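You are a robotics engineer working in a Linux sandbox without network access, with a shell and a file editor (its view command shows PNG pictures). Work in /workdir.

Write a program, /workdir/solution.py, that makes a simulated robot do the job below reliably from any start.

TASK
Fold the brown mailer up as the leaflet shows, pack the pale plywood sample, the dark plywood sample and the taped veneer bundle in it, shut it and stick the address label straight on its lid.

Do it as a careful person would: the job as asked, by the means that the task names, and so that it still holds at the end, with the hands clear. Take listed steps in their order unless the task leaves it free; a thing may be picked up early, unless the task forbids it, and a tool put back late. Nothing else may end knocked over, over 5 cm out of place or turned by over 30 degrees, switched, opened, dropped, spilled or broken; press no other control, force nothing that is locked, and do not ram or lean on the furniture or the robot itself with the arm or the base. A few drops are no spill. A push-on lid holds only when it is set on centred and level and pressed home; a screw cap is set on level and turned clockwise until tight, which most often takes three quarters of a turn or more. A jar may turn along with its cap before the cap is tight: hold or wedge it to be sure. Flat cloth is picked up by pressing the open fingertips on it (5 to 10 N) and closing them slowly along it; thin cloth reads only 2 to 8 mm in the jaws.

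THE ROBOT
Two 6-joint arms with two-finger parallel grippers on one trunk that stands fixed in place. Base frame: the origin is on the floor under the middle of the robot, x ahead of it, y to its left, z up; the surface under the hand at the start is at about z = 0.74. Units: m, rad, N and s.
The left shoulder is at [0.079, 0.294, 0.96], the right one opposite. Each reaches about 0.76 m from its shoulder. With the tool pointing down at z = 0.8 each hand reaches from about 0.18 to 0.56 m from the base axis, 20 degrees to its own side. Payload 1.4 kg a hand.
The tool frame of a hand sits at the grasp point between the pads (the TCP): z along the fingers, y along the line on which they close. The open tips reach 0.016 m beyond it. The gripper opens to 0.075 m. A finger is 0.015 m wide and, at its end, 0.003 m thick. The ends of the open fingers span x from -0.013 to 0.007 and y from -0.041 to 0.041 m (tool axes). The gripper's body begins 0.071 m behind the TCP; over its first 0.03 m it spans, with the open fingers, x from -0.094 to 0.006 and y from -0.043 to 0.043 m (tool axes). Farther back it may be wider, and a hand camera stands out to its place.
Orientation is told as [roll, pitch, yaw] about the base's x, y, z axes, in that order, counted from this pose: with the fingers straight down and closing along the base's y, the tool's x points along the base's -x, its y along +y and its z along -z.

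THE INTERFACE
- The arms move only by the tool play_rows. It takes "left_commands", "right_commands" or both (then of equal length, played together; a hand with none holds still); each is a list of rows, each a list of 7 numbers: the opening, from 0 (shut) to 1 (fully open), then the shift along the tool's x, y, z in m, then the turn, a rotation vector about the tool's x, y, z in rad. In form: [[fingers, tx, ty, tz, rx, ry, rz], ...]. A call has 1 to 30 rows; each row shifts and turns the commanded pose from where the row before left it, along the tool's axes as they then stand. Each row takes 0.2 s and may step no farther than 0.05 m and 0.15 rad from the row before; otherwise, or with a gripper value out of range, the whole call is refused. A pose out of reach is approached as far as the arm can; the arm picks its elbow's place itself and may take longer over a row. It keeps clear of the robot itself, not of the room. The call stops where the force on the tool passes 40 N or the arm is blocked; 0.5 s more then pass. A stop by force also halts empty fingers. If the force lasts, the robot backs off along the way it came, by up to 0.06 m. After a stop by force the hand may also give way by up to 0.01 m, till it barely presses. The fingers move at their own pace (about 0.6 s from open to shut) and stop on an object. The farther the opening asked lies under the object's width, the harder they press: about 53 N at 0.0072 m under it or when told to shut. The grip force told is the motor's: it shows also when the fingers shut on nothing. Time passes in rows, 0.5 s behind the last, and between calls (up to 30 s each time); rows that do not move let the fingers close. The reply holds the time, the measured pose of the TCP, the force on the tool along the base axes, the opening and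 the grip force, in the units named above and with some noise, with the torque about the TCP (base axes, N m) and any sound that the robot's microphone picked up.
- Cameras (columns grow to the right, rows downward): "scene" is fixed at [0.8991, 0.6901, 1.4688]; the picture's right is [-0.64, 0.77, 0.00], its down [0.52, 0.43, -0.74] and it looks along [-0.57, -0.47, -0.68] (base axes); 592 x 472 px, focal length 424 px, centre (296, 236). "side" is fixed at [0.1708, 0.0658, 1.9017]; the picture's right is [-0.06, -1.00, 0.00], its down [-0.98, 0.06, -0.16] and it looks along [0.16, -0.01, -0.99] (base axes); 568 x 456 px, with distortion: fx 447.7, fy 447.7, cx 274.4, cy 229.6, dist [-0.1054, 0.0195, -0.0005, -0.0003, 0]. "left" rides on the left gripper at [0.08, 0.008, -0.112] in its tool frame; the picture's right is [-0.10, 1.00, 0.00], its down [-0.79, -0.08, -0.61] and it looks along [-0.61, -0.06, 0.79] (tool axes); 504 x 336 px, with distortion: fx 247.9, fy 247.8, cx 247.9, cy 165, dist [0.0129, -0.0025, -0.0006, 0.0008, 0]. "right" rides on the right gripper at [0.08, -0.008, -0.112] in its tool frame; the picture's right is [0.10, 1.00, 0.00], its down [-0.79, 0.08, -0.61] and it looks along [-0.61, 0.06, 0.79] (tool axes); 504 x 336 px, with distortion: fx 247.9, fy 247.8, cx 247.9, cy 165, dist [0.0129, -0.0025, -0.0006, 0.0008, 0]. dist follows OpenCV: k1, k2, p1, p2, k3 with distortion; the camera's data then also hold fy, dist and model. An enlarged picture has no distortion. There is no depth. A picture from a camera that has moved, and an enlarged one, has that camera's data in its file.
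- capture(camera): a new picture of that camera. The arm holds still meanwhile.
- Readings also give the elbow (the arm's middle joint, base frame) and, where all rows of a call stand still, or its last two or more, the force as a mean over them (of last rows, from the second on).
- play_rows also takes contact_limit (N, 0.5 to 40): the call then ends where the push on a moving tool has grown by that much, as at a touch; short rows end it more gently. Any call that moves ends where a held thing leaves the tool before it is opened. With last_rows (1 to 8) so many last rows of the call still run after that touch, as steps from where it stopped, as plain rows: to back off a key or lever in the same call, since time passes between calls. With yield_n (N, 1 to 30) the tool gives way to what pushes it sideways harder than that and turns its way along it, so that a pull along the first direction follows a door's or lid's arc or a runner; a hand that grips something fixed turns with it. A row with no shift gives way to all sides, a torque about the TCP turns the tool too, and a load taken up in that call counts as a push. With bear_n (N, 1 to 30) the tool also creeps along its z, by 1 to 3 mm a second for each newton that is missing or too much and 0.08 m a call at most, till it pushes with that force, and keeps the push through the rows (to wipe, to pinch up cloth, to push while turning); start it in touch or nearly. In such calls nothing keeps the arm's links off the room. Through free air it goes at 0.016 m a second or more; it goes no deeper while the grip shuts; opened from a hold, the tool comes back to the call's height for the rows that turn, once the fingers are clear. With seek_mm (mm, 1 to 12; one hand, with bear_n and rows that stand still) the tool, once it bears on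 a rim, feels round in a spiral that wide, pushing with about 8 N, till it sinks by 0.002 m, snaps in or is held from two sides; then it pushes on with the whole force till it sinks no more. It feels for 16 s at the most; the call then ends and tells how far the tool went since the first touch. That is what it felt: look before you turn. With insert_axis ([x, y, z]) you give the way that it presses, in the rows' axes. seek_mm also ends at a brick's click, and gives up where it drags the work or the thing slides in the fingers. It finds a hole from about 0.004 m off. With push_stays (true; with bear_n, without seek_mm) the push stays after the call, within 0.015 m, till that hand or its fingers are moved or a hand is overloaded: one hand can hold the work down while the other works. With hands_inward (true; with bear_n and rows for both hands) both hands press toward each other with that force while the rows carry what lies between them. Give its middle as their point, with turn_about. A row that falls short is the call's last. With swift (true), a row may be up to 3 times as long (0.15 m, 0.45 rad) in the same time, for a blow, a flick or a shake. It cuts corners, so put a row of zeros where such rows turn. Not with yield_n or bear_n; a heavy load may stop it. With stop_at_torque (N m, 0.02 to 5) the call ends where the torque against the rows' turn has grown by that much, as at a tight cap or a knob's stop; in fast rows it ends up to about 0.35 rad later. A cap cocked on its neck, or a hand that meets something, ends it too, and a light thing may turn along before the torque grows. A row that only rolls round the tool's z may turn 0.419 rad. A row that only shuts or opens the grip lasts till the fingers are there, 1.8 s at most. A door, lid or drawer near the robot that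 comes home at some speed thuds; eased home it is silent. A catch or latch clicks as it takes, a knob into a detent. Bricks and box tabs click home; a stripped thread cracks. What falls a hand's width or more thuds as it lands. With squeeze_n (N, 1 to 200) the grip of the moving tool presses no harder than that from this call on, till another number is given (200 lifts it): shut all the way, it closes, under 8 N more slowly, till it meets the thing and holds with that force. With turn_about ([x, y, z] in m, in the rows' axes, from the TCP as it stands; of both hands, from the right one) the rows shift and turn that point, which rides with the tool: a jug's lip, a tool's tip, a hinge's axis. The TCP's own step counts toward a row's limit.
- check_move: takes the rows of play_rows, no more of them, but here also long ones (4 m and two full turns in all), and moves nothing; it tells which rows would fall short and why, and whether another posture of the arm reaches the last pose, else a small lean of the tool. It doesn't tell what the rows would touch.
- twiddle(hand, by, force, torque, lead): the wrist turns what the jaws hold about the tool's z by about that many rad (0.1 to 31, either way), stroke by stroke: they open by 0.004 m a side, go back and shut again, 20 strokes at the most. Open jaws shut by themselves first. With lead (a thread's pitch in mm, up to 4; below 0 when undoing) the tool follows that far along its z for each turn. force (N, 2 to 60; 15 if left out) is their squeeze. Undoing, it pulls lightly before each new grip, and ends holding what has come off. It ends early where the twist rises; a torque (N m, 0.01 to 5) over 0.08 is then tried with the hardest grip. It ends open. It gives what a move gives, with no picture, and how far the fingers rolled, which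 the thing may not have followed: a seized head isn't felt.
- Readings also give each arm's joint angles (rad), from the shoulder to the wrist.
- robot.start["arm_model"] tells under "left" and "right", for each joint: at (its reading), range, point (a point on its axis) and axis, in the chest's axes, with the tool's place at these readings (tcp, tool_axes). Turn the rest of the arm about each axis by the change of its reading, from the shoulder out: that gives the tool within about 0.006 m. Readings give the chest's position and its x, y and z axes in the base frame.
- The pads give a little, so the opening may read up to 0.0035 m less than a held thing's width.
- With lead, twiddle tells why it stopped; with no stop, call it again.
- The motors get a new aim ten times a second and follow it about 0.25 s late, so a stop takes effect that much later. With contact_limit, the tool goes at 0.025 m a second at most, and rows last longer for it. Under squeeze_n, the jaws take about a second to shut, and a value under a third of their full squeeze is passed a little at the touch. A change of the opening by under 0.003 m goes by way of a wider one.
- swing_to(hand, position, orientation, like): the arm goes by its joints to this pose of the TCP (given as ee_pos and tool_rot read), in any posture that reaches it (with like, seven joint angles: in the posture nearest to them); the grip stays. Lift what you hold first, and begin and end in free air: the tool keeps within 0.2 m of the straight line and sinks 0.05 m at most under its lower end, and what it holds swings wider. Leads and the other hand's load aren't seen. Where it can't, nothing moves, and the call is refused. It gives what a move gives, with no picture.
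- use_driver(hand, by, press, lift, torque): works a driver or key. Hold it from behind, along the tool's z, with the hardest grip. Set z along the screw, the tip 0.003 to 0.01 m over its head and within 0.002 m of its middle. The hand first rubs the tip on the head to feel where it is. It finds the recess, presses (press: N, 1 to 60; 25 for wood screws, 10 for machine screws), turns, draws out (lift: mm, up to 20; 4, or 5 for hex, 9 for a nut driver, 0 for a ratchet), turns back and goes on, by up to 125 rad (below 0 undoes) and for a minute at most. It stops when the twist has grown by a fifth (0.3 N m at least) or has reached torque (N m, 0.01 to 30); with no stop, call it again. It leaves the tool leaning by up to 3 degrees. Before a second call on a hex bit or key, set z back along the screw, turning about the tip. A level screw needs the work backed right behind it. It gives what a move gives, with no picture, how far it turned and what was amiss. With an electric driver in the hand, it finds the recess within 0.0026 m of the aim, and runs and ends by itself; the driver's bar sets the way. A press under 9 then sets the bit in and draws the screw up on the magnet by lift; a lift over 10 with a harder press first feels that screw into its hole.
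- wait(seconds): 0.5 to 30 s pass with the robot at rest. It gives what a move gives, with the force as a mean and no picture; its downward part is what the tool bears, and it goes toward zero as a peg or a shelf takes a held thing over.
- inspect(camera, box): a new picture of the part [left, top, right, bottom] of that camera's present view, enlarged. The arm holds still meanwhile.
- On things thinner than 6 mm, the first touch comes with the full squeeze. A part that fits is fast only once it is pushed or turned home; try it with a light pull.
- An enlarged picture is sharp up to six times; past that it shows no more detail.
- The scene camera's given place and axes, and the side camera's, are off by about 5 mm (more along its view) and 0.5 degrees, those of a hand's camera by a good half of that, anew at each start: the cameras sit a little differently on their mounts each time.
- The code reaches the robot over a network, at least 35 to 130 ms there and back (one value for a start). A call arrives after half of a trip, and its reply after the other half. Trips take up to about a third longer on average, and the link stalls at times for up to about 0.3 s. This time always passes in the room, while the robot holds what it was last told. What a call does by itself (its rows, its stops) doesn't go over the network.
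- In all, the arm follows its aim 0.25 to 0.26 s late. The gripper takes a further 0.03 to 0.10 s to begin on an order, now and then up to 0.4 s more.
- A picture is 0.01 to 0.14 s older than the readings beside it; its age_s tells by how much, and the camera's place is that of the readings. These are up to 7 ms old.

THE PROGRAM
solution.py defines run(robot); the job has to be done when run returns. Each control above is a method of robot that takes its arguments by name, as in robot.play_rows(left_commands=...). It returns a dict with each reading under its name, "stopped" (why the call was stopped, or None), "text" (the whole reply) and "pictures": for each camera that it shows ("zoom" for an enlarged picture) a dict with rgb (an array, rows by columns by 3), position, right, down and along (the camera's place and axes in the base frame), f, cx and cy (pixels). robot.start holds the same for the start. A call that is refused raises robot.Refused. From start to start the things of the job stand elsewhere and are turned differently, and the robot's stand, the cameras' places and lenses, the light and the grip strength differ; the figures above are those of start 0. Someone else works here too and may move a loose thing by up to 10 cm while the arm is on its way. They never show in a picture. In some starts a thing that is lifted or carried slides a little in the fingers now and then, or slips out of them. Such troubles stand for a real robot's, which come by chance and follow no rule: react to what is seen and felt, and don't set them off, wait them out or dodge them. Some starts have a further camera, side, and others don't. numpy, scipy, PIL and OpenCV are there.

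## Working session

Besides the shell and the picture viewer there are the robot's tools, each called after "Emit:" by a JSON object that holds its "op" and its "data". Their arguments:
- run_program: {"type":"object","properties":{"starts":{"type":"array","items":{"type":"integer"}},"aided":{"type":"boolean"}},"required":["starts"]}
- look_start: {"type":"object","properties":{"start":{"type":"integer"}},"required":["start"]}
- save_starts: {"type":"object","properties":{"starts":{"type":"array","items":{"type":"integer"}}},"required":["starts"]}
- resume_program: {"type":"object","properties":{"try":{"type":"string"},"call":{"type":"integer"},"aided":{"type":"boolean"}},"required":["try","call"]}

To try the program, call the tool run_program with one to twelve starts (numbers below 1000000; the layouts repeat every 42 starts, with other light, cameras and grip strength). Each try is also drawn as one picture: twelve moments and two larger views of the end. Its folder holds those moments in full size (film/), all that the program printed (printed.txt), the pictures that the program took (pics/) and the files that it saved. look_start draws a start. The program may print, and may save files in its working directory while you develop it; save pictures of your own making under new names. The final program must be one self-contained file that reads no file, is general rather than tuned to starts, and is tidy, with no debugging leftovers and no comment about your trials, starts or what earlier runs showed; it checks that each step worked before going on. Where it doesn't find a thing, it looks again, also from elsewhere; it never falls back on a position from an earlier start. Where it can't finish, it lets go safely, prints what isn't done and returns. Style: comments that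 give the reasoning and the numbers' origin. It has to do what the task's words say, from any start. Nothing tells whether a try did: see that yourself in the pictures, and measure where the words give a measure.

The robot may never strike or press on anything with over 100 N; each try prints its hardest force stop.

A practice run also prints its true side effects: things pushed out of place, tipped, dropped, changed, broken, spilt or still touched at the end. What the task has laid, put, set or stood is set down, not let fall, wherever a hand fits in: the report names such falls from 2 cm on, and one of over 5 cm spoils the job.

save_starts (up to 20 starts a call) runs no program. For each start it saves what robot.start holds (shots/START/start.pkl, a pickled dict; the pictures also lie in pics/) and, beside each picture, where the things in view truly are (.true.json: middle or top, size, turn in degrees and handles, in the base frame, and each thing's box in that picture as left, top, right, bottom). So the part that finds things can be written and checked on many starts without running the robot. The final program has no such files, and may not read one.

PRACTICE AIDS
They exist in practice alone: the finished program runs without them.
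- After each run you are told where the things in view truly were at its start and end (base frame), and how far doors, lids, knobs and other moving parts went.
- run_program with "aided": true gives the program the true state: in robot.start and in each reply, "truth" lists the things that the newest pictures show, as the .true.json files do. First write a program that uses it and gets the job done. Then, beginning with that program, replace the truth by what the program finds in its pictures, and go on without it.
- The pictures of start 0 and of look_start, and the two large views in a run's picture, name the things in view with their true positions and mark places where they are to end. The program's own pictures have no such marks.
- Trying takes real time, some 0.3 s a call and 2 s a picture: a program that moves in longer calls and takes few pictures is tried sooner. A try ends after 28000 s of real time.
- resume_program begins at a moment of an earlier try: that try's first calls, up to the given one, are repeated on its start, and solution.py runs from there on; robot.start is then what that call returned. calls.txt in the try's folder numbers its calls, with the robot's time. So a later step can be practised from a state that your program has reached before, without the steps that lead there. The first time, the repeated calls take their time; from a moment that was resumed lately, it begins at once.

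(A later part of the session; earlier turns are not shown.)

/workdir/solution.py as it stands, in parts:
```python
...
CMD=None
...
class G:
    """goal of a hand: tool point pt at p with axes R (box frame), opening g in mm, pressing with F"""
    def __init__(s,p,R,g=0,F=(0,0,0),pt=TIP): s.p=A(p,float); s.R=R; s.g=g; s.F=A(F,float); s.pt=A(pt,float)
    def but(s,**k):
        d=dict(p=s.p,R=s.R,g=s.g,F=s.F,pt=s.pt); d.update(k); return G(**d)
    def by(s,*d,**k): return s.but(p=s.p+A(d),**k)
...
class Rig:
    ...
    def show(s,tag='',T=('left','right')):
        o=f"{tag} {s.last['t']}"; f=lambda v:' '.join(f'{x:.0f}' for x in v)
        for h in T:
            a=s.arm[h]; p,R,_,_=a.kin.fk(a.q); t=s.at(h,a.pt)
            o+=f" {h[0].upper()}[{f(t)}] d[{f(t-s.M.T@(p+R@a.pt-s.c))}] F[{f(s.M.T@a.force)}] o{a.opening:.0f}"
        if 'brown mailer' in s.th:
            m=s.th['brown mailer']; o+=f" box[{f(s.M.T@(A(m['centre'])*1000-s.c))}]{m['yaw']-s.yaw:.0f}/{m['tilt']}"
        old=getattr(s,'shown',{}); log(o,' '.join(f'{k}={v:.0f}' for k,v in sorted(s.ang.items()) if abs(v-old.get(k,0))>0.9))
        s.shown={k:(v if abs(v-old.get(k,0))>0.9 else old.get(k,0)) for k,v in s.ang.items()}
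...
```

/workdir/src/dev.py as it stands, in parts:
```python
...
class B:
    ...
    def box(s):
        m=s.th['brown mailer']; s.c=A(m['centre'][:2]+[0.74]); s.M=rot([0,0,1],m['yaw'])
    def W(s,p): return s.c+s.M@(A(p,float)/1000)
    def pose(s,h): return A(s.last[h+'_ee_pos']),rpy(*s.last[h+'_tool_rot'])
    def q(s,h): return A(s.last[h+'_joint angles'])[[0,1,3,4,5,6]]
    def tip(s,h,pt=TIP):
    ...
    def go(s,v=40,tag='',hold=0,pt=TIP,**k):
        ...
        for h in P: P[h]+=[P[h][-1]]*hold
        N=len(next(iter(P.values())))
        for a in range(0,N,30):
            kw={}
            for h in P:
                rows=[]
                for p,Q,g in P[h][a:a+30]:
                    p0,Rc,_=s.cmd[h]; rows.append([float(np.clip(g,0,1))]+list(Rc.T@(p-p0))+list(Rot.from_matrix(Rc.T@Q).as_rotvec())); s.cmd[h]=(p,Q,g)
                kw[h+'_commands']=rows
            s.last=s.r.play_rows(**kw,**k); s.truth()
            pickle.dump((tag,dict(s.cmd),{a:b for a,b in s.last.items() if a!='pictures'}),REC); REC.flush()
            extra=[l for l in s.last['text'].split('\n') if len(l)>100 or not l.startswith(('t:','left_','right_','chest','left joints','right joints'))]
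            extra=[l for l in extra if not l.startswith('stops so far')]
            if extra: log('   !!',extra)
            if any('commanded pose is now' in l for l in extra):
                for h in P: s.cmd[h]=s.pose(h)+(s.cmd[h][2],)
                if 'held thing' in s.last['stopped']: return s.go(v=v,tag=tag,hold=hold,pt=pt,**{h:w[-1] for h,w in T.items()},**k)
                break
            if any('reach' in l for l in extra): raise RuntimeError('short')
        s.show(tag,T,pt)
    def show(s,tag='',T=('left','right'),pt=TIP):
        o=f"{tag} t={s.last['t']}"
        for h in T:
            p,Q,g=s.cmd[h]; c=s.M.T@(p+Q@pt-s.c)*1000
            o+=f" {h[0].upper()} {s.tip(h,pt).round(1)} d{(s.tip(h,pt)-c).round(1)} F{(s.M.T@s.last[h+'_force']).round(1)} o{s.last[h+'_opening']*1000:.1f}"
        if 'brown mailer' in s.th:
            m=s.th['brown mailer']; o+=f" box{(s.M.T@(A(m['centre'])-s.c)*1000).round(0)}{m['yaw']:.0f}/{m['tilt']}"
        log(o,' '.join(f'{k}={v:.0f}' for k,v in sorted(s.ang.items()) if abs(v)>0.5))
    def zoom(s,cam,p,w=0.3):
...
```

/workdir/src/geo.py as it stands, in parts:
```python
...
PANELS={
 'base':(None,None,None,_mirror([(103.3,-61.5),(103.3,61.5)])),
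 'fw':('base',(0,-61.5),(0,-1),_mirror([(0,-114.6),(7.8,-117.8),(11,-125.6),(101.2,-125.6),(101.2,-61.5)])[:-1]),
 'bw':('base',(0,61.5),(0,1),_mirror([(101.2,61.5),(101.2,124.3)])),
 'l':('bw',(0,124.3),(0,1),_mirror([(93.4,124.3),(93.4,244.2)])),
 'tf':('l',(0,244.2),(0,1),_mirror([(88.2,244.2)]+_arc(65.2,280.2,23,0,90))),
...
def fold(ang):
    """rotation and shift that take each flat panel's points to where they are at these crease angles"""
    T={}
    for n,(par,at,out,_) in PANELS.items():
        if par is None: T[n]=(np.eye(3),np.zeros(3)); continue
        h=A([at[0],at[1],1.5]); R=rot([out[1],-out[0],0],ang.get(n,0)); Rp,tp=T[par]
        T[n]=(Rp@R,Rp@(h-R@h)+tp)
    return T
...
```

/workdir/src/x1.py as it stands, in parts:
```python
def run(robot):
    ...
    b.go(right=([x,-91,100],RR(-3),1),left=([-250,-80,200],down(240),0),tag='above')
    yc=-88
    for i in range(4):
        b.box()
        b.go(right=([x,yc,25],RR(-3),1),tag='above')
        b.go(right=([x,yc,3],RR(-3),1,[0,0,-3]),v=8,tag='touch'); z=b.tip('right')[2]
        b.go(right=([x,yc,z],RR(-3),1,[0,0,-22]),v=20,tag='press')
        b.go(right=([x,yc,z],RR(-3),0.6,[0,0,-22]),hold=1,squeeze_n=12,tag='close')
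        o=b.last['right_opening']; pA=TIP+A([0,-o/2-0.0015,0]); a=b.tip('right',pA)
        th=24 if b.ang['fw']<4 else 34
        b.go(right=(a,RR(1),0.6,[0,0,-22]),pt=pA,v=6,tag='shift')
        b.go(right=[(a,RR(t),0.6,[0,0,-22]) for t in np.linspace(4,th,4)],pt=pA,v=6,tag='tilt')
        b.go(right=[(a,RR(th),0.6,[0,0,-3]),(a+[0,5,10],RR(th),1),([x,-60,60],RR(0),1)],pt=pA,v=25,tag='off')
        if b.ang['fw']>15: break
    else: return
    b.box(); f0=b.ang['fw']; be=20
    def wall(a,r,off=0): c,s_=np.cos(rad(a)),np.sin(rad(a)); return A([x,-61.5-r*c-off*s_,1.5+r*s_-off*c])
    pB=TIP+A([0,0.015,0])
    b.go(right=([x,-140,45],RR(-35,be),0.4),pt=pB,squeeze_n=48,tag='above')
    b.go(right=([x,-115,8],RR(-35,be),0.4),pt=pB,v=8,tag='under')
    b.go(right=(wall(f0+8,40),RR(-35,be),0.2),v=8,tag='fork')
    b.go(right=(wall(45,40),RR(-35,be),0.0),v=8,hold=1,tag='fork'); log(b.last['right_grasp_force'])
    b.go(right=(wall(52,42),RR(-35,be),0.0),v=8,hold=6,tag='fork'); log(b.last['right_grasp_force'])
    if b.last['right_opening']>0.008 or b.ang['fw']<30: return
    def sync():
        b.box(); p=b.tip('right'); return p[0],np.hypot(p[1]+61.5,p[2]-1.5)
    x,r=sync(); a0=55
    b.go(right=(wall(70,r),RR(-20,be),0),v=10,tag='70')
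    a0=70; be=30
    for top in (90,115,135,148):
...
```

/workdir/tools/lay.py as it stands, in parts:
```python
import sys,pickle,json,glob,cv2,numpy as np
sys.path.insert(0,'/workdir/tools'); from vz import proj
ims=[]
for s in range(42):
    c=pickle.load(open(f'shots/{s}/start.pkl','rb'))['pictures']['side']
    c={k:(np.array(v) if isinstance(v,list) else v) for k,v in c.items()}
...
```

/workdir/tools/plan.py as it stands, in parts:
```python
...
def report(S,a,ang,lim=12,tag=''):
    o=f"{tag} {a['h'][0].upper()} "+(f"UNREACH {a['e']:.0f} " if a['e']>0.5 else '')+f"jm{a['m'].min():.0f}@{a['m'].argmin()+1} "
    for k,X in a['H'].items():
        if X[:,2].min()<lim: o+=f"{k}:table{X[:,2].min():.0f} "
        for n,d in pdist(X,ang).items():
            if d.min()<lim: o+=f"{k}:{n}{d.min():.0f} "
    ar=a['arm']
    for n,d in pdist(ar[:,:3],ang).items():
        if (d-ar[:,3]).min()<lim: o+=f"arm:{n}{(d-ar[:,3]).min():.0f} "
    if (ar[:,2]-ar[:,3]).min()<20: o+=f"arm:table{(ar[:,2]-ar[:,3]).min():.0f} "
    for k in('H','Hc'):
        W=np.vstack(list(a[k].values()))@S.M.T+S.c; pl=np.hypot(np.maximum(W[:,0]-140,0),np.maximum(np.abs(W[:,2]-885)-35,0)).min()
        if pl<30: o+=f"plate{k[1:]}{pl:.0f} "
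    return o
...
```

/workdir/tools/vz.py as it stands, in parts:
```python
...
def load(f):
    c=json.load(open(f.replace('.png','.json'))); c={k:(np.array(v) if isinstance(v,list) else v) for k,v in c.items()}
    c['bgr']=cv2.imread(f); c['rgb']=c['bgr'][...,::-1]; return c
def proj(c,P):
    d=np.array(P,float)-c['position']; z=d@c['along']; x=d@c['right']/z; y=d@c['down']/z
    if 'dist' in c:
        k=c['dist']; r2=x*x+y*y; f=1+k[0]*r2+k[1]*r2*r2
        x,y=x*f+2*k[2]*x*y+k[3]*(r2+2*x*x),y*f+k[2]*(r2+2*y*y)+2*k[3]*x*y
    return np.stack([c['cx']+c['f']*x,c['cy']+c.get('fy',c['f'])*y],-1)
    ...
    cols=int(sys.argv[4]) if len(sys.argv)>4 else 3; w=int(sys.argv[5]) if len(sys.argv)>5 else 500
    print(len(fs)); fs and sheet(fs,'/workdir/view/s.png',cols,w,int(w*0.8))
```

```bash
cd /workdir && cp src/lib.py src/lib_v1.py && cat > src/lib.py <<'E'
import numpy as np, cv2, time, pickle, os
from scipy.spatial.transform import Rotation as Rot
np.set_printoptions(precision=1,suppress=True,linewidth=200)
A=np.array; rad=np.radians; deg=np.degrees; norm=np.linalg.norm
LOG=open('log.txt','w'); REC=open('rec.pkl','wb')
def log(*a): print(*a,file=LOG,flush=True)
def unit(v): v=A(v,float); return v/norm(v)
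def expm(v): return cv2.Rodrigues(A(v,float))[0]
def logm(R): return Rot.from_matrix(R).as_rotvec()
def rot(ax,d): return expm(unit(ax)*rad(d))
def frame(z,x):
    z=unit(z); x=unit(A(x,float)-z*(z@A(x,float))); return np.stack([x,np.cross(z,x),z],1)
def dirv(tilt,az): return A([np.sin(rad(tilt))*np.cos(rad(az)),np.sin(rad(tilt))*np.sin(rad(az)),-np.cos(rad(tilt))])
def aim(tilt,az,roll=0):
    """tool pointing toward az, tilt from straight down; roll 0 has the camera underneath/behind, +90 on the left of the pointing way"""
    return frame(dirv(tilt,az),dirv(tilt-90,az))@rot(Z,roll)
X,Y,Z=np.eye(3)
TIP=A([-3.,0,16]); KJ=A([80,80,80,10,10,10.]); DEAD=rad([.24,.68,.42,.3,.4,.4]); TABLE=740.
LIM=A([[-2.583,3.019],[-1.536,2.059],[.035,3.054],[-1.536,1.536],[.035,3.107],[-2.059,2.059]])
LEFT,RIGHT=-1,1; NAME={LEFT:'left',RIGHT:'right'}
L1,L2,L3,KINK,WRIST=264.,252.3,73.5,.2405,A([43.7,0,167.])
class Short(Exception): pass
def fk(h,q):
    az=h*q[0]; er=A([np.cos(az),np.sin(az),0]); et=np.cross(Z,er); d=lambda a:er*np.sin(a)+Z*np.cos(a); ph=q[1]+q[2]+q[3]
    p0=A([60,-300*h,960.]); p1=p0+20*er; p2=p1+L1*d(q[1]); p3=p2+L2*d(q[1]+q[2]-KINK); w=p3+L3*d(ph); n=d(ph-np.pi/2)
    R=expm(-h*n*(q[4]-np.pi/2))@np.stack([-n,et,d(ph)],1)@expm(h*q[5]*Z)
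    return w+R@WRIST,R,A([p0,p1,p2,p3,w,w]),A([h*Z,et,et,et,-h*n,h*R[:,2]])
def ik(h,p,R):
    """joint angles for poses p[...,3], R[...,3,3] and the least distance to a joint's end (below 0: out of reach)"""
    w=p-R@WRIST-[60,-300*h,960]; az=np.arctan2(w[...,1],w[...,0]); er=np.stack([np.cos(az),np.sin(az),0*az],-1); et=np.cross(Z,er)
    dot=lambda a,b:(a*b).sum(-1); x,z=R[...,0],R[...,2]
    be=np.arcsin(np.clip(dot(z,et),-1,1)); ph=np.arctan2(dot(z,er),z[...,2])%(2*np.pi)
    n=-er*np.cos(ph)[...,None]+Z*np.sin(ph)[...,None]; ro=np.arctan2(dot(x,np.cross(n,z)),-dot(x,n))
    r=dot(w,er)-20-L3*np.sin(ph); u=w[...,2]-L3*np.cos(ph); c=(r*r+u*u-L1*L1-L2*L2)/(2*L1*L2); e=np.arccos(np.clip(c,-1,1))
    q2=np.arctan2(r,u)-np.arctan2(L2*np.sin(e),L1+L2*np.cos(e)); q=np.stack([h*az,q2,e+KINK,ph-q2-e-KINK,np.pi/2-h*be,h*ro],-1)
    return q,np.minimum(np.minimum(q-LIM[:,0],LIM[:,1]-q).min(-1),2*(.97-c))
class G:
    """goal of a hand: tool point pt at p with axes R (box frame), opening g in mm, pressing with F"""
    def __init__(s,p,R,g=0,F=(0,0,0),pt=TIP): s.p=A(p,float); s.R=R; s.g=g; s.F=A(F,float); s.pt=A(pt,float)
    def but(s,**k):
        d=dict(p=s.p,R=s.R,g=s.g,F=s.F,pt=s.pt); d.update(k); return G(**d)
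    def by(s,*d,**k): return s.but(p=s.p+A(d),**k)
    def side(s,h):
        if h==RIGHT: return s
        m=A([-1,1,1]); t=A([1,-1,1]); return G(s.p*m,m[:,None]*s.R*t,s.g,s.F*m,s.pt*t)
class Arm:
    def __init__(s,h,start): s.h=h; s.read(start); s.g=s.opening; s.rest()
    def read(s,l):
        n=NAME[s.h]; s.qm=np.delete(A(l[n+'_joint angles']),2); s.opening=l[n+'_opening']*1000; s.force=A(l[n+'_force']); s.grip=l[n+'_grasp_force']
    def rest(s): s.q=s.qm.copy(); s.qc=s.qm.copy(); s.F=np.zeros(3); s.play=np.zeros(6); s.pt=TIP
    def state(s): return {k:getattr(s,k) for k in('q','qc','F','play','pt','g')}
class Rig:
    def __init__(s,robot):
        s.r=robot; s.last=robot.start; s.arm={h:Arm(h,robot.start) for h in NAME}; s.th={}; s.ang={}
        s.cams=dict(robot.start['pictures'])
        if CMD:
            for h in NAME: s.arm[h].__dict__.update(CMD[h])
            s.th,s.ang=CMD['th'],CMD['ang']; s.set(*CMD['box'])
        s.truth()
    def truth(s):
        for t in s.last.get('truth',[]):
            s.th[t['name']]=t
            if 'now' in t: s.ang[''.join(w[0] for w in t['name'].split()[2:])]=t['now']
    def box(s):
        m=s.th['brown mailer']; s.set(m['centre'][0]*1000,m['centre'][1]*1000,m['yaw'])
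    def set(s,x,y,yaw): s.c=A([x,y,TABLE]); s.yaw=yaw; s.M=rot(Z,yaw)
    def at(s,h,pt=TIP):
        p,R,_,_=fk(h,s.arm[h].qm); return s.M.T@(p+R@pt-s.c)
    def axes(s,h): return s.M.T@fk(h,s.arm[h].qm)[1]
    def goal(s,h,pt=TIP):
        a=s.arm[h]; p,R,_,_=fk(h,a.q); return G(s.M.T@(p+R@pt-s.c),s.M.T@R,a.g,s.M.T@a.F,pt)
    def need(s,h):
        """the further force that would bring the tool point to its goal"""
        a=s.arm[h]; p,R,O,W=fk(h,a.q); J=np.cross(W,p+R@a.pt-O); C=J.T@(J/KJ[:,None])/1000+1.5*np.eye(3)
        return s.M.T@np.linalg.solve(C,s.M@(s.goal(h,a.pt).p-s.at(h,a.pt)))
    def go(s,T,v=40,tag='',hold=0,w=0.12,rows=1,**k):
        T={h:(g if isinstance(g,list) else [g]) for h,g in T.items()}
        seq={h:[] for h in T}; cur={h:s.arm[h].state() for h in T}
        for i in range(max(map(len,T.values()))):
            n=rows; leg={}
            for h,gs in T.items():
                g=gs[min(i,len(gs)-1)]; c=cur[h]; p,R,_,_=fk(h,c['q']); p=p+R@g.pt
                dp=s.c+s.M@g.p-p; dr=logm(R.T@s.M@g.R); dF=s.M@g.F-c['F']; leg[h]=(g,p,R,dp,dr,dF,c['F'],c['g'],c['pt'])
                n=max(n,int(np.ceil(max(norm(dp)/v,norm(dr)/w,norm(dF)/5)-1e-3)))
            for h,(g,p,R,dp,dr,dF,F0,g0,pt0) in leg.items():
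                for j in range(1,n+1):
                    u=j/n; c=cur[h]; Q=R@expm(dr*u); P=p+dp*u; q,m=ik(h,P-Q@g.pt,Q)
                    if m<-.03: raise Short(f'{tag} {h} ik {deg(m):.0f} leg {i} {deg(q).round()}')
                    _,_,O,W=fk(h,q); F=F0+dF*u; play=np.clip(c['play']+2*(q-c['q']),-DEAD,DEAD)
                    qc=np.clip(q+play+np.cross(W,P+Q@(pt0-g.pt)*(1-u)-O)@F/1000/KJ,LIM[:,0]+.01,LIM[:,1]-.01)
                    cur[h]=dict(q=q,qc=qc,F=F,play=play,pt=g.pt,g=g0+(g.g-g0)*u); seq[h].append(cur[h])
        for h in seq: seq[h]+=[seq[h][-1]]*hold
        steps=[]; prev={h:s.arm[h].state() for h in T}
        for i in range(len(seq[h])):
            ends={h:(fk(h,prev[h]['qc']),fk(h,seq[h][i]['qc'])) for h in T}
            n=int(np.ceil(max(max(norm(b[0]-a[0])/48,norm(logm(a[1].T@b[1]))/.145,1e-3) for a,b in ends.values())))
            for j in range(1,n+1): steps.append({h:dict(seq[h][i],qc=prev[h]['qc']+(seq[h][i]['qc']-prev[h]['qc'])*j/n) for h in T})
            prev={h:seq[h][i] for h in T}
        for i in range(0,len(steps),30):
            kw={NAME[h]+'_commands':[] for h in T}
            for st in steps[i:i+30]:
                for h,c in st.items():
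                    a=s.arm[h]; p,R,_,_=fk(h,a.qc); p1,R1,_,_=fk(h,c['qc']); a.__dict__.update(c)
                    kw[NAME[h]+'_commands'].append([float(np.clip(c['g']/75,0,1)),*(R.T@(p1-p)/1000),*logm(R.T@R1)])
            s.last=s.r.play_rows(**kw,**k); s.truth()
            for a in s.arm.values(): a.read(s.last)
            extra=[l for l in s.last['text'].split('\n') if len(l)>100 or not l.startswith(('t:','left_','right_','chest','left joints','right joints','stops so far'))]
            if extra: log('   !!',' | '.join(extra)[:400])
            reset=any('commanded pose is now' in l for l in extra)
            if reset:
                for h in s.arm: s.arm[h].rest()
            pickle.dump((tag,{**{h:a.state() for h,a in s.arm.items()},'th':s.th,'ang':s.ang,'box':(*s.c[:2],s.yaw)},{a:b for a,b in s.last.items() if a!='pictures'}),REC); REC.flush()
            if reset:
                if 'held thing' in s.last['stopped']: return s.go({h:g[-1] for h,g in T.items()},v=v,tag=tag,hold=hold,w=w,**k)
                s.show(tag,T); raise Short('stopped')
            if any('reach' in l for l in extra): s.show(tag,T); raise Short('short')
        if tag: s.show(tag,T)
    def follow(s,h,goals,cap=5,tags=None,**k):
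        dF=np.zeros(3)
        for i,g in enumerate(goals):
            s.go({h:g.but(F=g.F+dF)},tag=f'{tags}{i}' if tags else '',**k); dF=dF+.7*s.need(h); dF*=min(1,cap/norm(dF))
    def show(s,tag='',T=(LEFT,RIGHT)):
        o=f"{tag} {s.last['t']}"; f=lambda v:' '.join(f'{x:.0f}' for x in v)
        for h in T:
            a=s.arm[h]; t=s.at(h,a.pt)
            o+=f" {NAME[h][0].upper()}[{f(t)}] d[{f(t-s.goal(h,a.pt).p)}] F[{f(s.M.T@a.force)}]"+(f" o{a.opening:.0f}" if a.opening>.5 else '')
        if 'brown mailer' in s.th:
            m=s.th['brown mailer']; t=f" box[{f(s.M.T@(A(m['centre'])*1000-s.c))}]{m['yaw']-s.yaw:.0f}/{m['tilt']}".replace('-0','0')
            if t!=getattr(s,'bt',''): o+=t
            s.bt=t
        old=getattr(s,'shown',{}); log(o.replace('-0','0'),' '.join(f'{k}={v:.0f}' for k,v in sorted(s.ang.items()) if abs(v-old.get(k,0))>1.9))
        s.shown={k:(v if abs(v-old.get(k,0))>1.9 else old.get(k,0)) for k,v in s.ang.items()}
    def zoom(s,cam,p=(0,0,30),w=400):
        if cam not in s.cams: s.cams.update(s.r.capture(camera=cam)['pictures'])
        c=s.cams[cam]; d=(s.c+s.M@A(p,float))/1000-c['position']; z=d@c['along']; u=A([c['cx'],c['cy']])+c['f']*A([d@c['right'],d@c['down']])/z
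        h=w/1000*c['f']/z/2; H,Wd=c['rgb'].shape[:2]
        s.last=s.r.inspect(camera=cam,box=[max(0,int(u[0]-h)),max(0,int(u[1]-h*.8)),min(Wd,int(u[0]+h)),min(H,int(u[1]+h*.8))]); s.truth()
E
cat > tools/pl.py <<'E'
# offline design helpers on the new lib (mm)
import os,sys
os.chdir('/tmp'); CMD=None
for _n in('lib','geo','ops'): exec(open(f'/workdir/src/{_n}.py').read())
os.chdir('/workdir')
def _edge(P,step=5):
    P=A(P,float); return np.vstack([np.linspace(a,b,max(2,int(norm(b-a)/step)+1)) for a,b in zip(P,np.roll(P,-1,0))])
def _box(lo,hi,st=10):
    g=np.stack(np.meshgrid(*[np.linspace(a,b,max(2,int((b-a)/st)+1)) for a,b in zip(lo,hi)]),-1).reshape(-1,3)
    return g[((g==lo)|(g==hi)).any(1)]
_prof=_edge([(4,16),(-9,16),(-20,2),(-33,-12),(-45,-25),(-60,-38),(-87,-48),(-87,-62),(6,-62)],4)
_th=np.interp(_prof[:,1],[-62,-48,-30,-10,0,16],[24,22,14,8,6,3])
_body=np.vstack([_box([-94,-45,-88],[6,45,-64]),[(-44+31*np.cos(a),31*np.sin(a),z) for a in np.linspace(0,6.28,16) for z in range(-200,-87,10)]])
_cam=np.vstack([_box([68,-18,-128],[96,18,-100]),np.linspace([-14,0,-128],[70,0,-118],10)])
def hand(g):
    f=np.vstack([np.c_[_prof[:,0],s*(g.g/2+k*_th),_prof[:,1]] for k in (0,1) for s in(1,-1)])
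    return {k:(v-g.pt)@g.R.T+g.p for k,v in {'tip':f[f[:,2]>-10],'fin':f[f[:,2]<=-10],'body':_body,'cam':_cam}.items()}
def pdist(P0,ang):
    T=fold(ang); out={}
    for n,(_,_,_,poly) in PANELS.items():
        R,t=T[n]; L=(P0-t)@R; a=A(poly,float); b=np.roll(a,-1,0); d=b-a
        u=np.clip(((L[:,None,:2]-a)*d).sum(-1)/np.maximum((d*d).sum(-1),1e-9),0,1); e=norm(L[:,None,:2]-a-u[...,None]*d,axis=-1).min(1)
        y=L[:,1:2]; cr=((a[:,1]>y)!=(b[:,1]>y))&(L[:,0:1]<a[:,0]+(y-a[:,1])*d[:,0]/np.where(d[:,1]==0,1e-9,d[:,1]))
        e[cr.sum(1)%2==1]=0; out[n]=np.hypot(e,L[:,2]-1.5)-1.5
    return out
def rep(g,ang,lim=10,other=None):
    o=''; H=hand(g)
    for k,P in H.items():
        if P[:,2].min()<lim: o+=f"{k}:table{P[:,2].min():.0f} "
        for n,d in pdist(P,ang).items():
            if d.min()<lim: o+=f"{k}:{n}{d.min():.0f} "
    if other: o+=f"hands{norm(np.vstack(list(H.values()))[::3,None]-np.vstack(list(hand(other).values()))[None,::3],axis=-1).min():.0f}"
    return o
def margin(goals,P):
    """goals [(h,G)], P[n,3] box poses -> joint margin deg and plate clearance"""
    M=Rot.from_euler('z',P[:,2:],degrees=True).as_matrix(); c=np.c_[P[:,:2],np.full(len(P),TABLE)]; m=np.full(len(P),99.); pl=m.copy()
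    for h,g in goals:
        q,mm=ik(h,c+M@(g.p-g.R@g.pt),M@g.R); m=np.minimum(m,deg(mm))
        H=np.vstack(list(hand(g).values()))[::7]; W=np.einsum('nij,kj->nki',M,H)+c[:,None]
        pl=np.minimum(pl,np.hypot(np.maximum(W[...,0]-140,0),np.maximum(np.abs(W[...,2]-885)-35,0)).min(1))
    return m,pl
def region(goals,yaws=(-150,-135,-120,-105,-90,-75,-60,-45),need=6):
    xs=np.arange(520,270,-40); ys=np.arange(160,-170,-40); print('    '+' '.join(f'{a:<9}' for a in yaws))
    for x in xs:
        P=A([(x,y,a) for a in yaws for y in ys],float); m,pl=margin(goals,P)
        t=''.join('.' if a<0 else 'p' if p<35 else str(min(9,int(a/3))) for a,p in zip(m,pl)); n=len(ys)
        print(x,' '.join(t[i:i+n] for i in range(0,len(t),n)))
def draw(gs,ang,views=((0,90),(0,0),(90,0)),sc=0.9,W=420):
    ims=[]
    for az,el in views:
        d=-A([np.sin(rad(az))*np.cos(rad(el)),-np.cos(rad(az))*np.cos(rad(el)),np.sin(rad(el))]); r=A([np.cos(rad(az)),np.sin(rad(az)),0]); u=np.cross(r,d)
        pr=lambda P:np.c_[W/2+sc*P@r,W*(0.55 if el>60 else 0.85)-sc*P@u].astype(np.int32)
        im=np.full((W,W,3),255,np.uint8); T=fold(ang)
        for n,(_,_,_,poly) in PANELS.items():
            R,t=T[n]; cv2.polylines(im,[pr(np.c_[A(poly),np.full(len(poly),1.5)]@R.T+t)],True,(40,100,160),1,cv2.LINE_AA)
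        for g,col in zip(gs,((0,0,200),(200,60,0),(0,150,0))):
            for P in hand(g).values():
                for p in pr(P): cv2.circle(im,tuple(int(v) for v in p),1,col,-1)
        ims.append(im)
    return np.hstack(ims)
E
cp src/ops.py src/ops_v1.py; echo > src/ops.py
cat > /tmp/t.py <<'E'
exec(open('/workdir/tools/pl.py').read())
for s in (0,41,7,3):
    st=pickle.load(open(f'shots/{s}/start.pkl','rb'))
    for h in NAME:
        m=st['arm_model'][NAME[h]]; q=np.delete(A(m['at']),2); p,R,_,W=fk(h,q)
        print(p-A(m['tcp'])*1000-[0,0,960],deg(logm(R.T@A(m['tool_axes']).T)),np.abs(W-np.delete(A(m['axis']),2,0)).max().round(4),np.abs(ik(h,p,R)[0]-q).max().round(6))
f=open('runs/030_start41/rec.pkl','rb')
for i in range(40):
    r=pickle.load(f)[2]
    if i%6==0:
        q=np.delete(A(r['right_joint angles']),2); p,R,_,_=fk(1,q); print(p-A(r['right_ee_pos'])*1000,np.abs(ik(1,p,R)[0]-q).max().round(6))
print(aim(0,0),aim(30,0,90))
E
python3 /tmp/t.py
```

```text
[ 0.3  0.  -0.1] [ 0. -0.  0.] 0.0001 0.0
[ 0.4  0.  -0.2] [ 0. -0.  0.] 0.0001 0.0
[ 0.3 -0.1 -0.2] [ 0. -0.  0.] 0.0002 0.0
[ 0.3  0.  -0.1] [ 0.  0. -0.] 0.0001 0.0
[ 0.4 -0.1 -0.1] [-0.  0. -0.] 0.0001 0.0
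[ 0.3  0.  -0.1] [-0. -0.  0.] 0.0001 0.0
[ 0.4 -0.1 -0.1] [ 0. -0. -0.] 0.0002 0.0
[ 0.3  0.1 -0.1] [ 0. -0. -0.] 0.0001 0.0
[-0.1 -0.  -0.3] 0.0
[-0.3  0.5  0.1] 0.0
[-0.3  0.2  0. ] 0.0
[-0.1  0.7  0.3] 0.0
[ 0.1  0.5 -0.2] 0.0
[0.  0.5 0.4] 0.0Traceback (most recent call last):
  File "/tmp/t.py", line 9, in <module>
    r=pickle.load(f)[2]
      ~~~~~~~~~~~^^^
EOFError: Ran out of input
```

```bash
cd /workdir && sed -i 's/A(\[43.7,0,167.\])/A([44.,0,167.])/' src/lib.py && cat > /tmp/t.py <<'E'
exec(open('/workdir/tools/pl.py').read())
def arc(n,th,x,r,off=0,ang=None):
    R,t=fold(dict(ang or {},**{n:th}))[n]; s=-1 if n=='fw' else 1
    return R@A([x,s*(61.5+r),-off])+t,R[:,2]
import itertools
# holder search
for nm,ang in (('bw90',dict(fw=74,bw=90)),('bw140',dict(fw=74,bw=140,l=-40))):
  for p in ((0,-30,3),(30,-35,3)):
    for a in ((30,60,0),(30,60,60),(30,60,90),(35,40,60),(35,40,30),(40,30,60)):
        print(nm,p,a,rep(G(p,aim(*a)),ang,8))
ims=[]
H=G((10,-30,3),aim(35,40,60))
gs=[]
for th,l,r,tilt,az,ro in((45,0,70,55,190,90),(60,0,58,55,192,90),(80,0,52,52,195,90),(100,0,52,48,195,90),(120,-15,52,42,195,90),(142,-40,52,32,190,90)):
    p,n=arc('bw',th,75,r,5); g=G(p,aim(tilt,az,ro)); ang=dict(fw=74,bw=th,l=l); print(th,rep(g,ang,10,H)); gs.append((1,g))
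    if th in(60,100,142): ims.append(draw([g,H],ang))
cv2.imwrite('view/s.png',np.vstack(ims))
region(gs); region([(-1,H)])
E
python3 /tmp/t.py
```

```text
bw90 (0, -30, 3) (30, 60, 0) tip:table-0 tip:base-1 fin:fw1 body:fw3 
bw90 (0, -30, 3) (30, 60, 60) tip:table-0 tip:base-1 fin:fw-1 body:fw0 
bw90 (0, -30, 3) (30, 60, 90) tip:table2 tip:base-1 tip:fw5 fin:fw-1 body:fw-1 
bw90 (0, -30, 3) (35, 40, 60) tip:table-0 tip:base-1 fin:fw-1 body:fw-1 
bw90 (0, -30, 3) (35, 40, 30) tip:table-1 tip:base-1 fin:fw-1 body:fw2 cam:lfe-0 
bw90 (0, -30, 3) (40, 30, 60) tip:table-1 tip:base-1 tip:fw8 fin:fw-1 body:fw-1 
bw90 (30, -35, 3) (30, 60, 0) tip:table-0 tip:base-1 fin:fw-1 body:fw3 
bw90 (30, -35, 3) (30, 60, 60) tip:table-0 tip:base-1 fin:fw-1 body:fw3 
bw90 (30, -35, 3) (30, 60, 90) tip:table2 tip:base-1 tip:fw1 fin:fw-1 body:fw4 
bw90 (30, -35, 3) (35, 40, 60) tip:table-0 tip:base-1 tip:fw6 fin:fw-1 body:fw1 
bw90 (30, -35, 3) (35, 40, 30) tip:table-1 tip:base-1 fin:fw-1 body:fw-1 cam:fw-1 cam:lfe2 
bw90 (30, -35, 3) (40, 30, 60) tip:table-1 tip:base-1 tip:fw3 fin:fw-1 body:fw-1 
bw140 (0, -30, 3) (30, 60, 0) tip:table-0 tip:base-1 fin:fw1 fin:l-1 body:fw3 body:l-1 
bw140 (0, -30, 3) (30, 60, 60) tip:table-0 tip:base-1 fin:fw-1 body:fw0 
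bw140 (0, -30, 3) (30, 60, 90) tip:table2 tip:base-1 tip:fw5 fin:fw-1 body:fw-1 
bw140 (0, -30, 3) (35, 40, 60) tip:table-0 tip:base-1 fin:fw-1 body:fw-1 
bw140 (0, -30, 3) (35, 40, 30) tip:table-1 tip:base-1 fin:fw-1 body:fw2 body:l8 cam:lfe-0 
bw140 (0, -30, 3) (40, 30, 60) tip:table-1 tip:base-1 tip:fw8 fin:fw-1 body:fw-1 cam:llw5 
bw140 (30, -35, 3) (30, 60, 0) tip:table-0 tip:base-1 fin:fw-1 fin:l-0 body:fw3 body:l-1 
bw140 (30, -35, 3) (30, 60, 60) tip:table-0 tip:base-1 fin:fw-1 body:fw3 
bw140 (30, -35, 3) (30, 60, 90) tip:table2 tip:base-1 tip:fw1 fin:fw-1 body:fw4 
bw140 (30, -35, 3) (35, 40, 60) tip:table-0 tip:base-1 tip:fw6 fin:fw-1 body:fw1 
bw140 (30, -35, 3) (35, 40, 30) tip:table-1 tip:base-1 fin:fw-1 body:fw-1 cam:fw-1 cam:lfe2 
bw140 (30, -35, 3) (40, 30, 60) tip:table-1 tip:base-1 tip:fw3 fin:fw-1 body:fw-1 
45 tip:bw1 tip:l-1 tip:rbe9 tip:rlw-1 fin:l8 fin:rlw-1 body:l7 body:rlw-1 hands157
60 tip:bw-1 tip:l0 tip:rbe0 tip:rlw1 fin:bw3 fin:l6 fin:rbe2 fin:rlw-1 body:rlw-1 hands140
80 tip:bw-1 tip:l-1 tip:rbe2 tip:rlw-0 fin:bw4 fin:l-1 fin:rbe3 fin:rlw-1 body:rlw-1 hands125
100 tip:bw-1 tip:l1 tip:rbe6 tip:rlw4 fin:bw7 fin:l6 fin:rbe7 fin:rlw6 hands110
120 tip:bw-1 tip:l3 tip:rbe9 tip:rlw8 hands95
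142 tip:bw-0 tip:l4 tip:rlw8 hands80
    -150      -135      -120      -105      -90       -75       -60       -45      
520 999999999 999999999 999999983 ......... ......... ......... ......... .........
480 899999999 999999999 999999999 .02220... ......... ......... ......... .........
440 789999999 999999999 999999999 999999951 ......... ......... ......... .........
400 578766678 999999999 999999999 999999997 ...00.... ......... ......... .........
360 ppppppppp 999988899 999999999 999999999 589999640 ......... ......... .........
320 ppppppppp ppppppppp 999999999 999999999 999999974 ...0110.. ......... .........
280 ppp...... ppppppppp ppppppppp 999999999 999999997 159986531 ......... .........
    -150      -135      -120      -105      -90       -75       -60       -45      
520 ......... ......023 ..0245789 357899999 999999997 999999991 99999991. 9999990..
480 ......... .....0134 ..1356899 468999999 999999999 999999997 99999998. 9999997..
440 ......... .....1245 .02467999 479999999 999999999 999999999 999999993 99999992.
400 ........0 ....02456 .03579999 589999999 899999999 899999999 999999998 99999997.
360 .......01 ...024567 .24799999 568999999 568999999 689999999 799999999 999999990
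320 ......013 ...145789 .36899999 245899999 ppppppppp ppppppppp ppppppppp 899999993
280 .....0234 ..ppppppp ppppppppp .pppppppp ppppppppp ppppppppp ppppppppp ppppppppp
```

View /workdir/view/s.png

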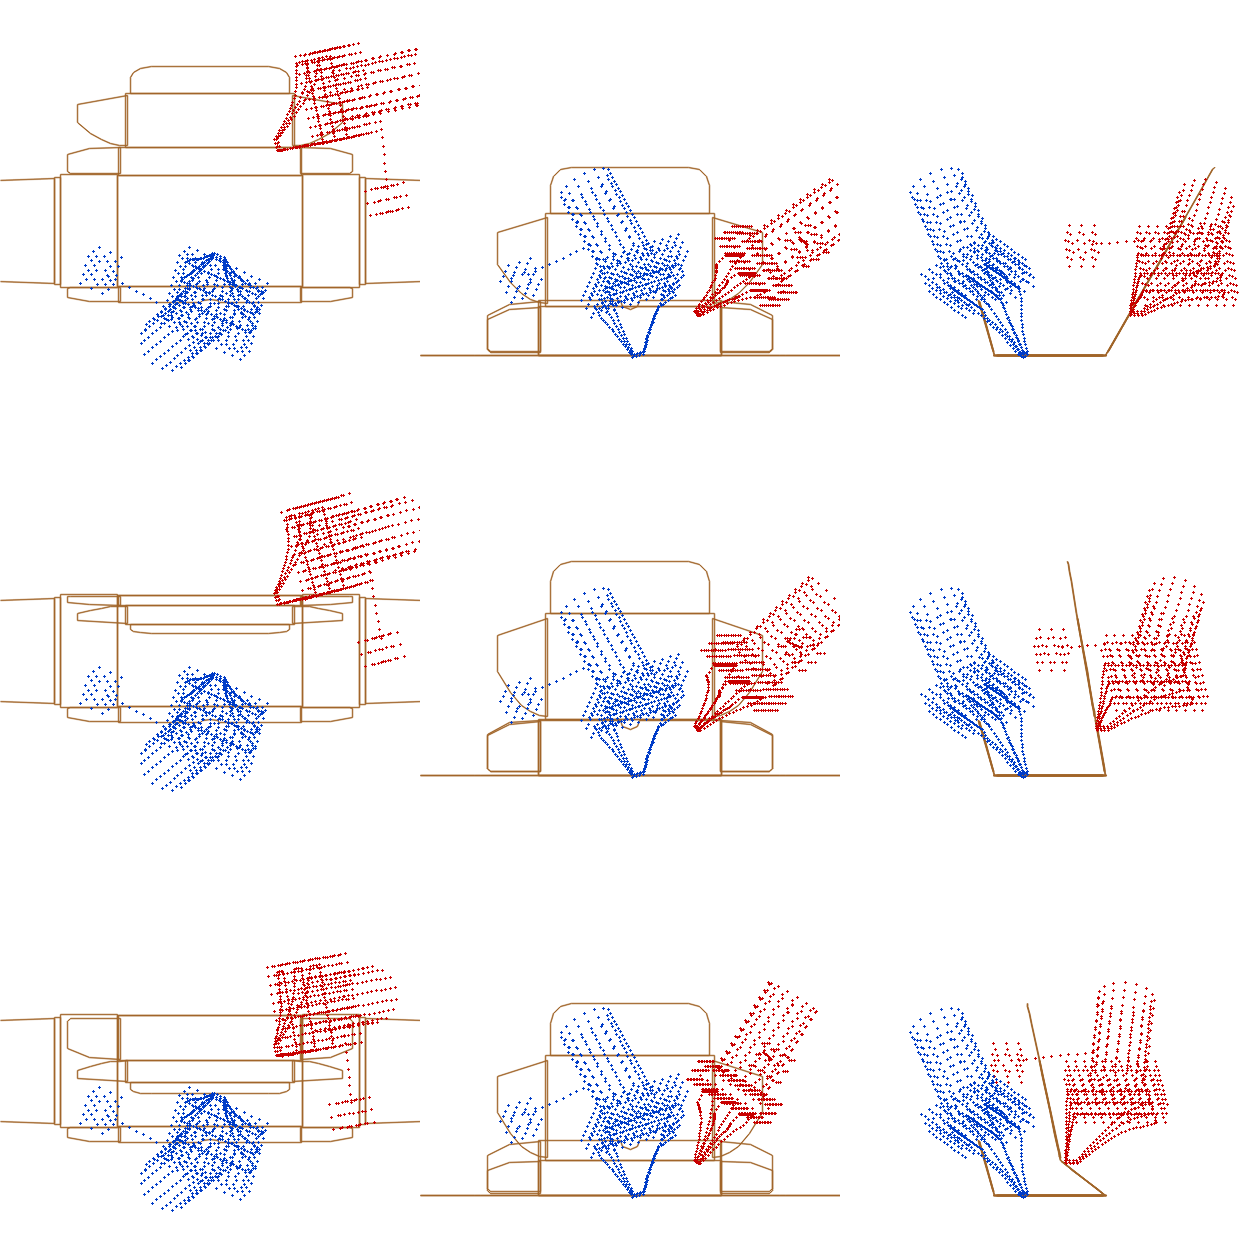

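```bash
cd /workdir && cat > /tmp/t.py <<'E'
import json,glob,pickle
L={}
for s in range(42):
    th={}
    for f in glob.glob(f'shots/{s}/pics/*.true.json'):
        for t in json.load(open(f))['things']: th[t['name']]=t
    o=f'{s:2}'; L[s]={}
    for n in('brown mailer','address label','taped veneer bundle','dark plywood sample','pale plywood sample'):
        t=th.get(n); 
        if t: L[s][n]=(t['centre'][0]*1000,t['centre'][1]*1000,t['yaw'])
        o+=f" |{t['centre'][0]*100:.0f} {t['centre'][1]*100:.0f}"+(f" {t['yaw']:.0f}" if n[0] in 'ba' else '') if t else ' |-'
    print(o)
pickle.dump(L,open('tools/layouts.pkl','wb'))
E
python3 /tmp/t.py
```

```text
 0 |36 -0 -69 |38 -34 -123 |26 -25 |48 33 |33 46
 1 |42 12 160 |57 -24 -53 |43 -29 |61 44 |27 40
 2 |38 15 -125 |54 -21 -81 |37 -26 |54 40 |29 50
 3 |42 6 -110 |43 -41 -64 |46 -23 |63 25 |43 39
 4 |32 9 -105 |52 -25 -56 |29 -25 |43 46 |25 47
 5 |51 9 146 |64 -17 -98 |37 -36 |49 38 |33 34
 6 |47 15 -179 |51 -25 -90 |32 -32 |55 47 |35 49
 7 |42 3 -119 |48 -39 -64 |30 -36 |58 37 |39 31
 8 |39 2 -116 |67 -28 -123 |43 -43 |53 45 |36 29
 9 |36 8 -106 |56 -18 -102 |31 -28 |55 42 |38 45
10 |42 7 -116 |47 -25 -61 |35 -32 |40 35 |56 47
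11 |34 -1 -92 |63 -30 -61 |28 -46 |42 38 |47 26
12 |46 13 142 |46 -36 -89 |36 -33 |57 34 |32 40
13 |28 -2 -83 |45 -30 -112 |29 -39 |54 23 |41 33
14 |29 -6 -71 |59 -34 -86 |29 -39 |47 20 |49 39
15 |39 1 7 |50 -24 -60 |34 -23 |45 57 |29 37
16 |42 14 -86 |51 -19 -59 |40 -29 |56 49 |27 41
17 |49 14 -143 |48 -22 -110 |52 -38 |58 42 |44 45
18 |46 7 -137 |45 -35 -86 |36 -39 |51 42 |34 29
19 |39 10 -97 |51 -31 -116 |28 -29 |55 44 |27 36
20 |27 17 -113 |55 -13 -97 |39 -12 |50 34 |40 52
21 |42 7 -72 |66 -28 -59 |51 -28 |64 34 |52 34
22 |44 9 -112 |58 -19 -123 |26 -34 |54 42 |38 43
23 |28 5 -114 |55 -26 -78 |42 -39 |55 27 |32 44
24 |42 -5 -108 |65 -32 -116 |51 -39 |63 30 |48 29
25 |27 23 -39 |50 -12 -98 |22 -21 |20 49 |33 59
26 |31 -4 -75 |57 -26 -92 |32 -38 |49 36 |28 28
27 |47 3 -175 |48 -44 -93 |29 -28 |54 28 |27 33
28 |44 19 -93 |58 -18 -60 |47 -33 |65 43 |33 51
29 |26 10 -110 |32 -27 -112 |24 -25 |47 38 |29 40
30 |46 1 -22 |52 -21 -90 |29 -19 |47 54 |33 43
31 |43 -11 30 |46 -35 -90 |24 -40 |43 36 |58 29
32 |34 12 -87 |63 -21 -66 |36 -21 |56 32 |44 44
33 |45 -0 -111 |70 -40 -107 |50 -50 |64 32 |44 23
34 |36 -4 -83 |43 -33 -82 |28 -35 |56 41 |36 31
35 |46 -5 -78 |57 -34 -60 |40 -36 |58 22 |35 27
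36 |37 10 -104 |46 -26 -88 |35 -23 |54 42 |33 43
37 |43 2 -87 |64 -24 -53 |36 -36 |48 54 |47 35
38 |40 -12 -22 |46 -38 -111 |30 -36 |46 26 |29 20
39 |46 -2 -127 |59 -39 -123 |37 -40 |61 30 |39 36
40 |33 8 -78 |38 -25 -86 |62 -6 |47 36 |36 54
41 |46 -2 -88 |66 -33 -74 |37 -34 |40 33 |57 23
```

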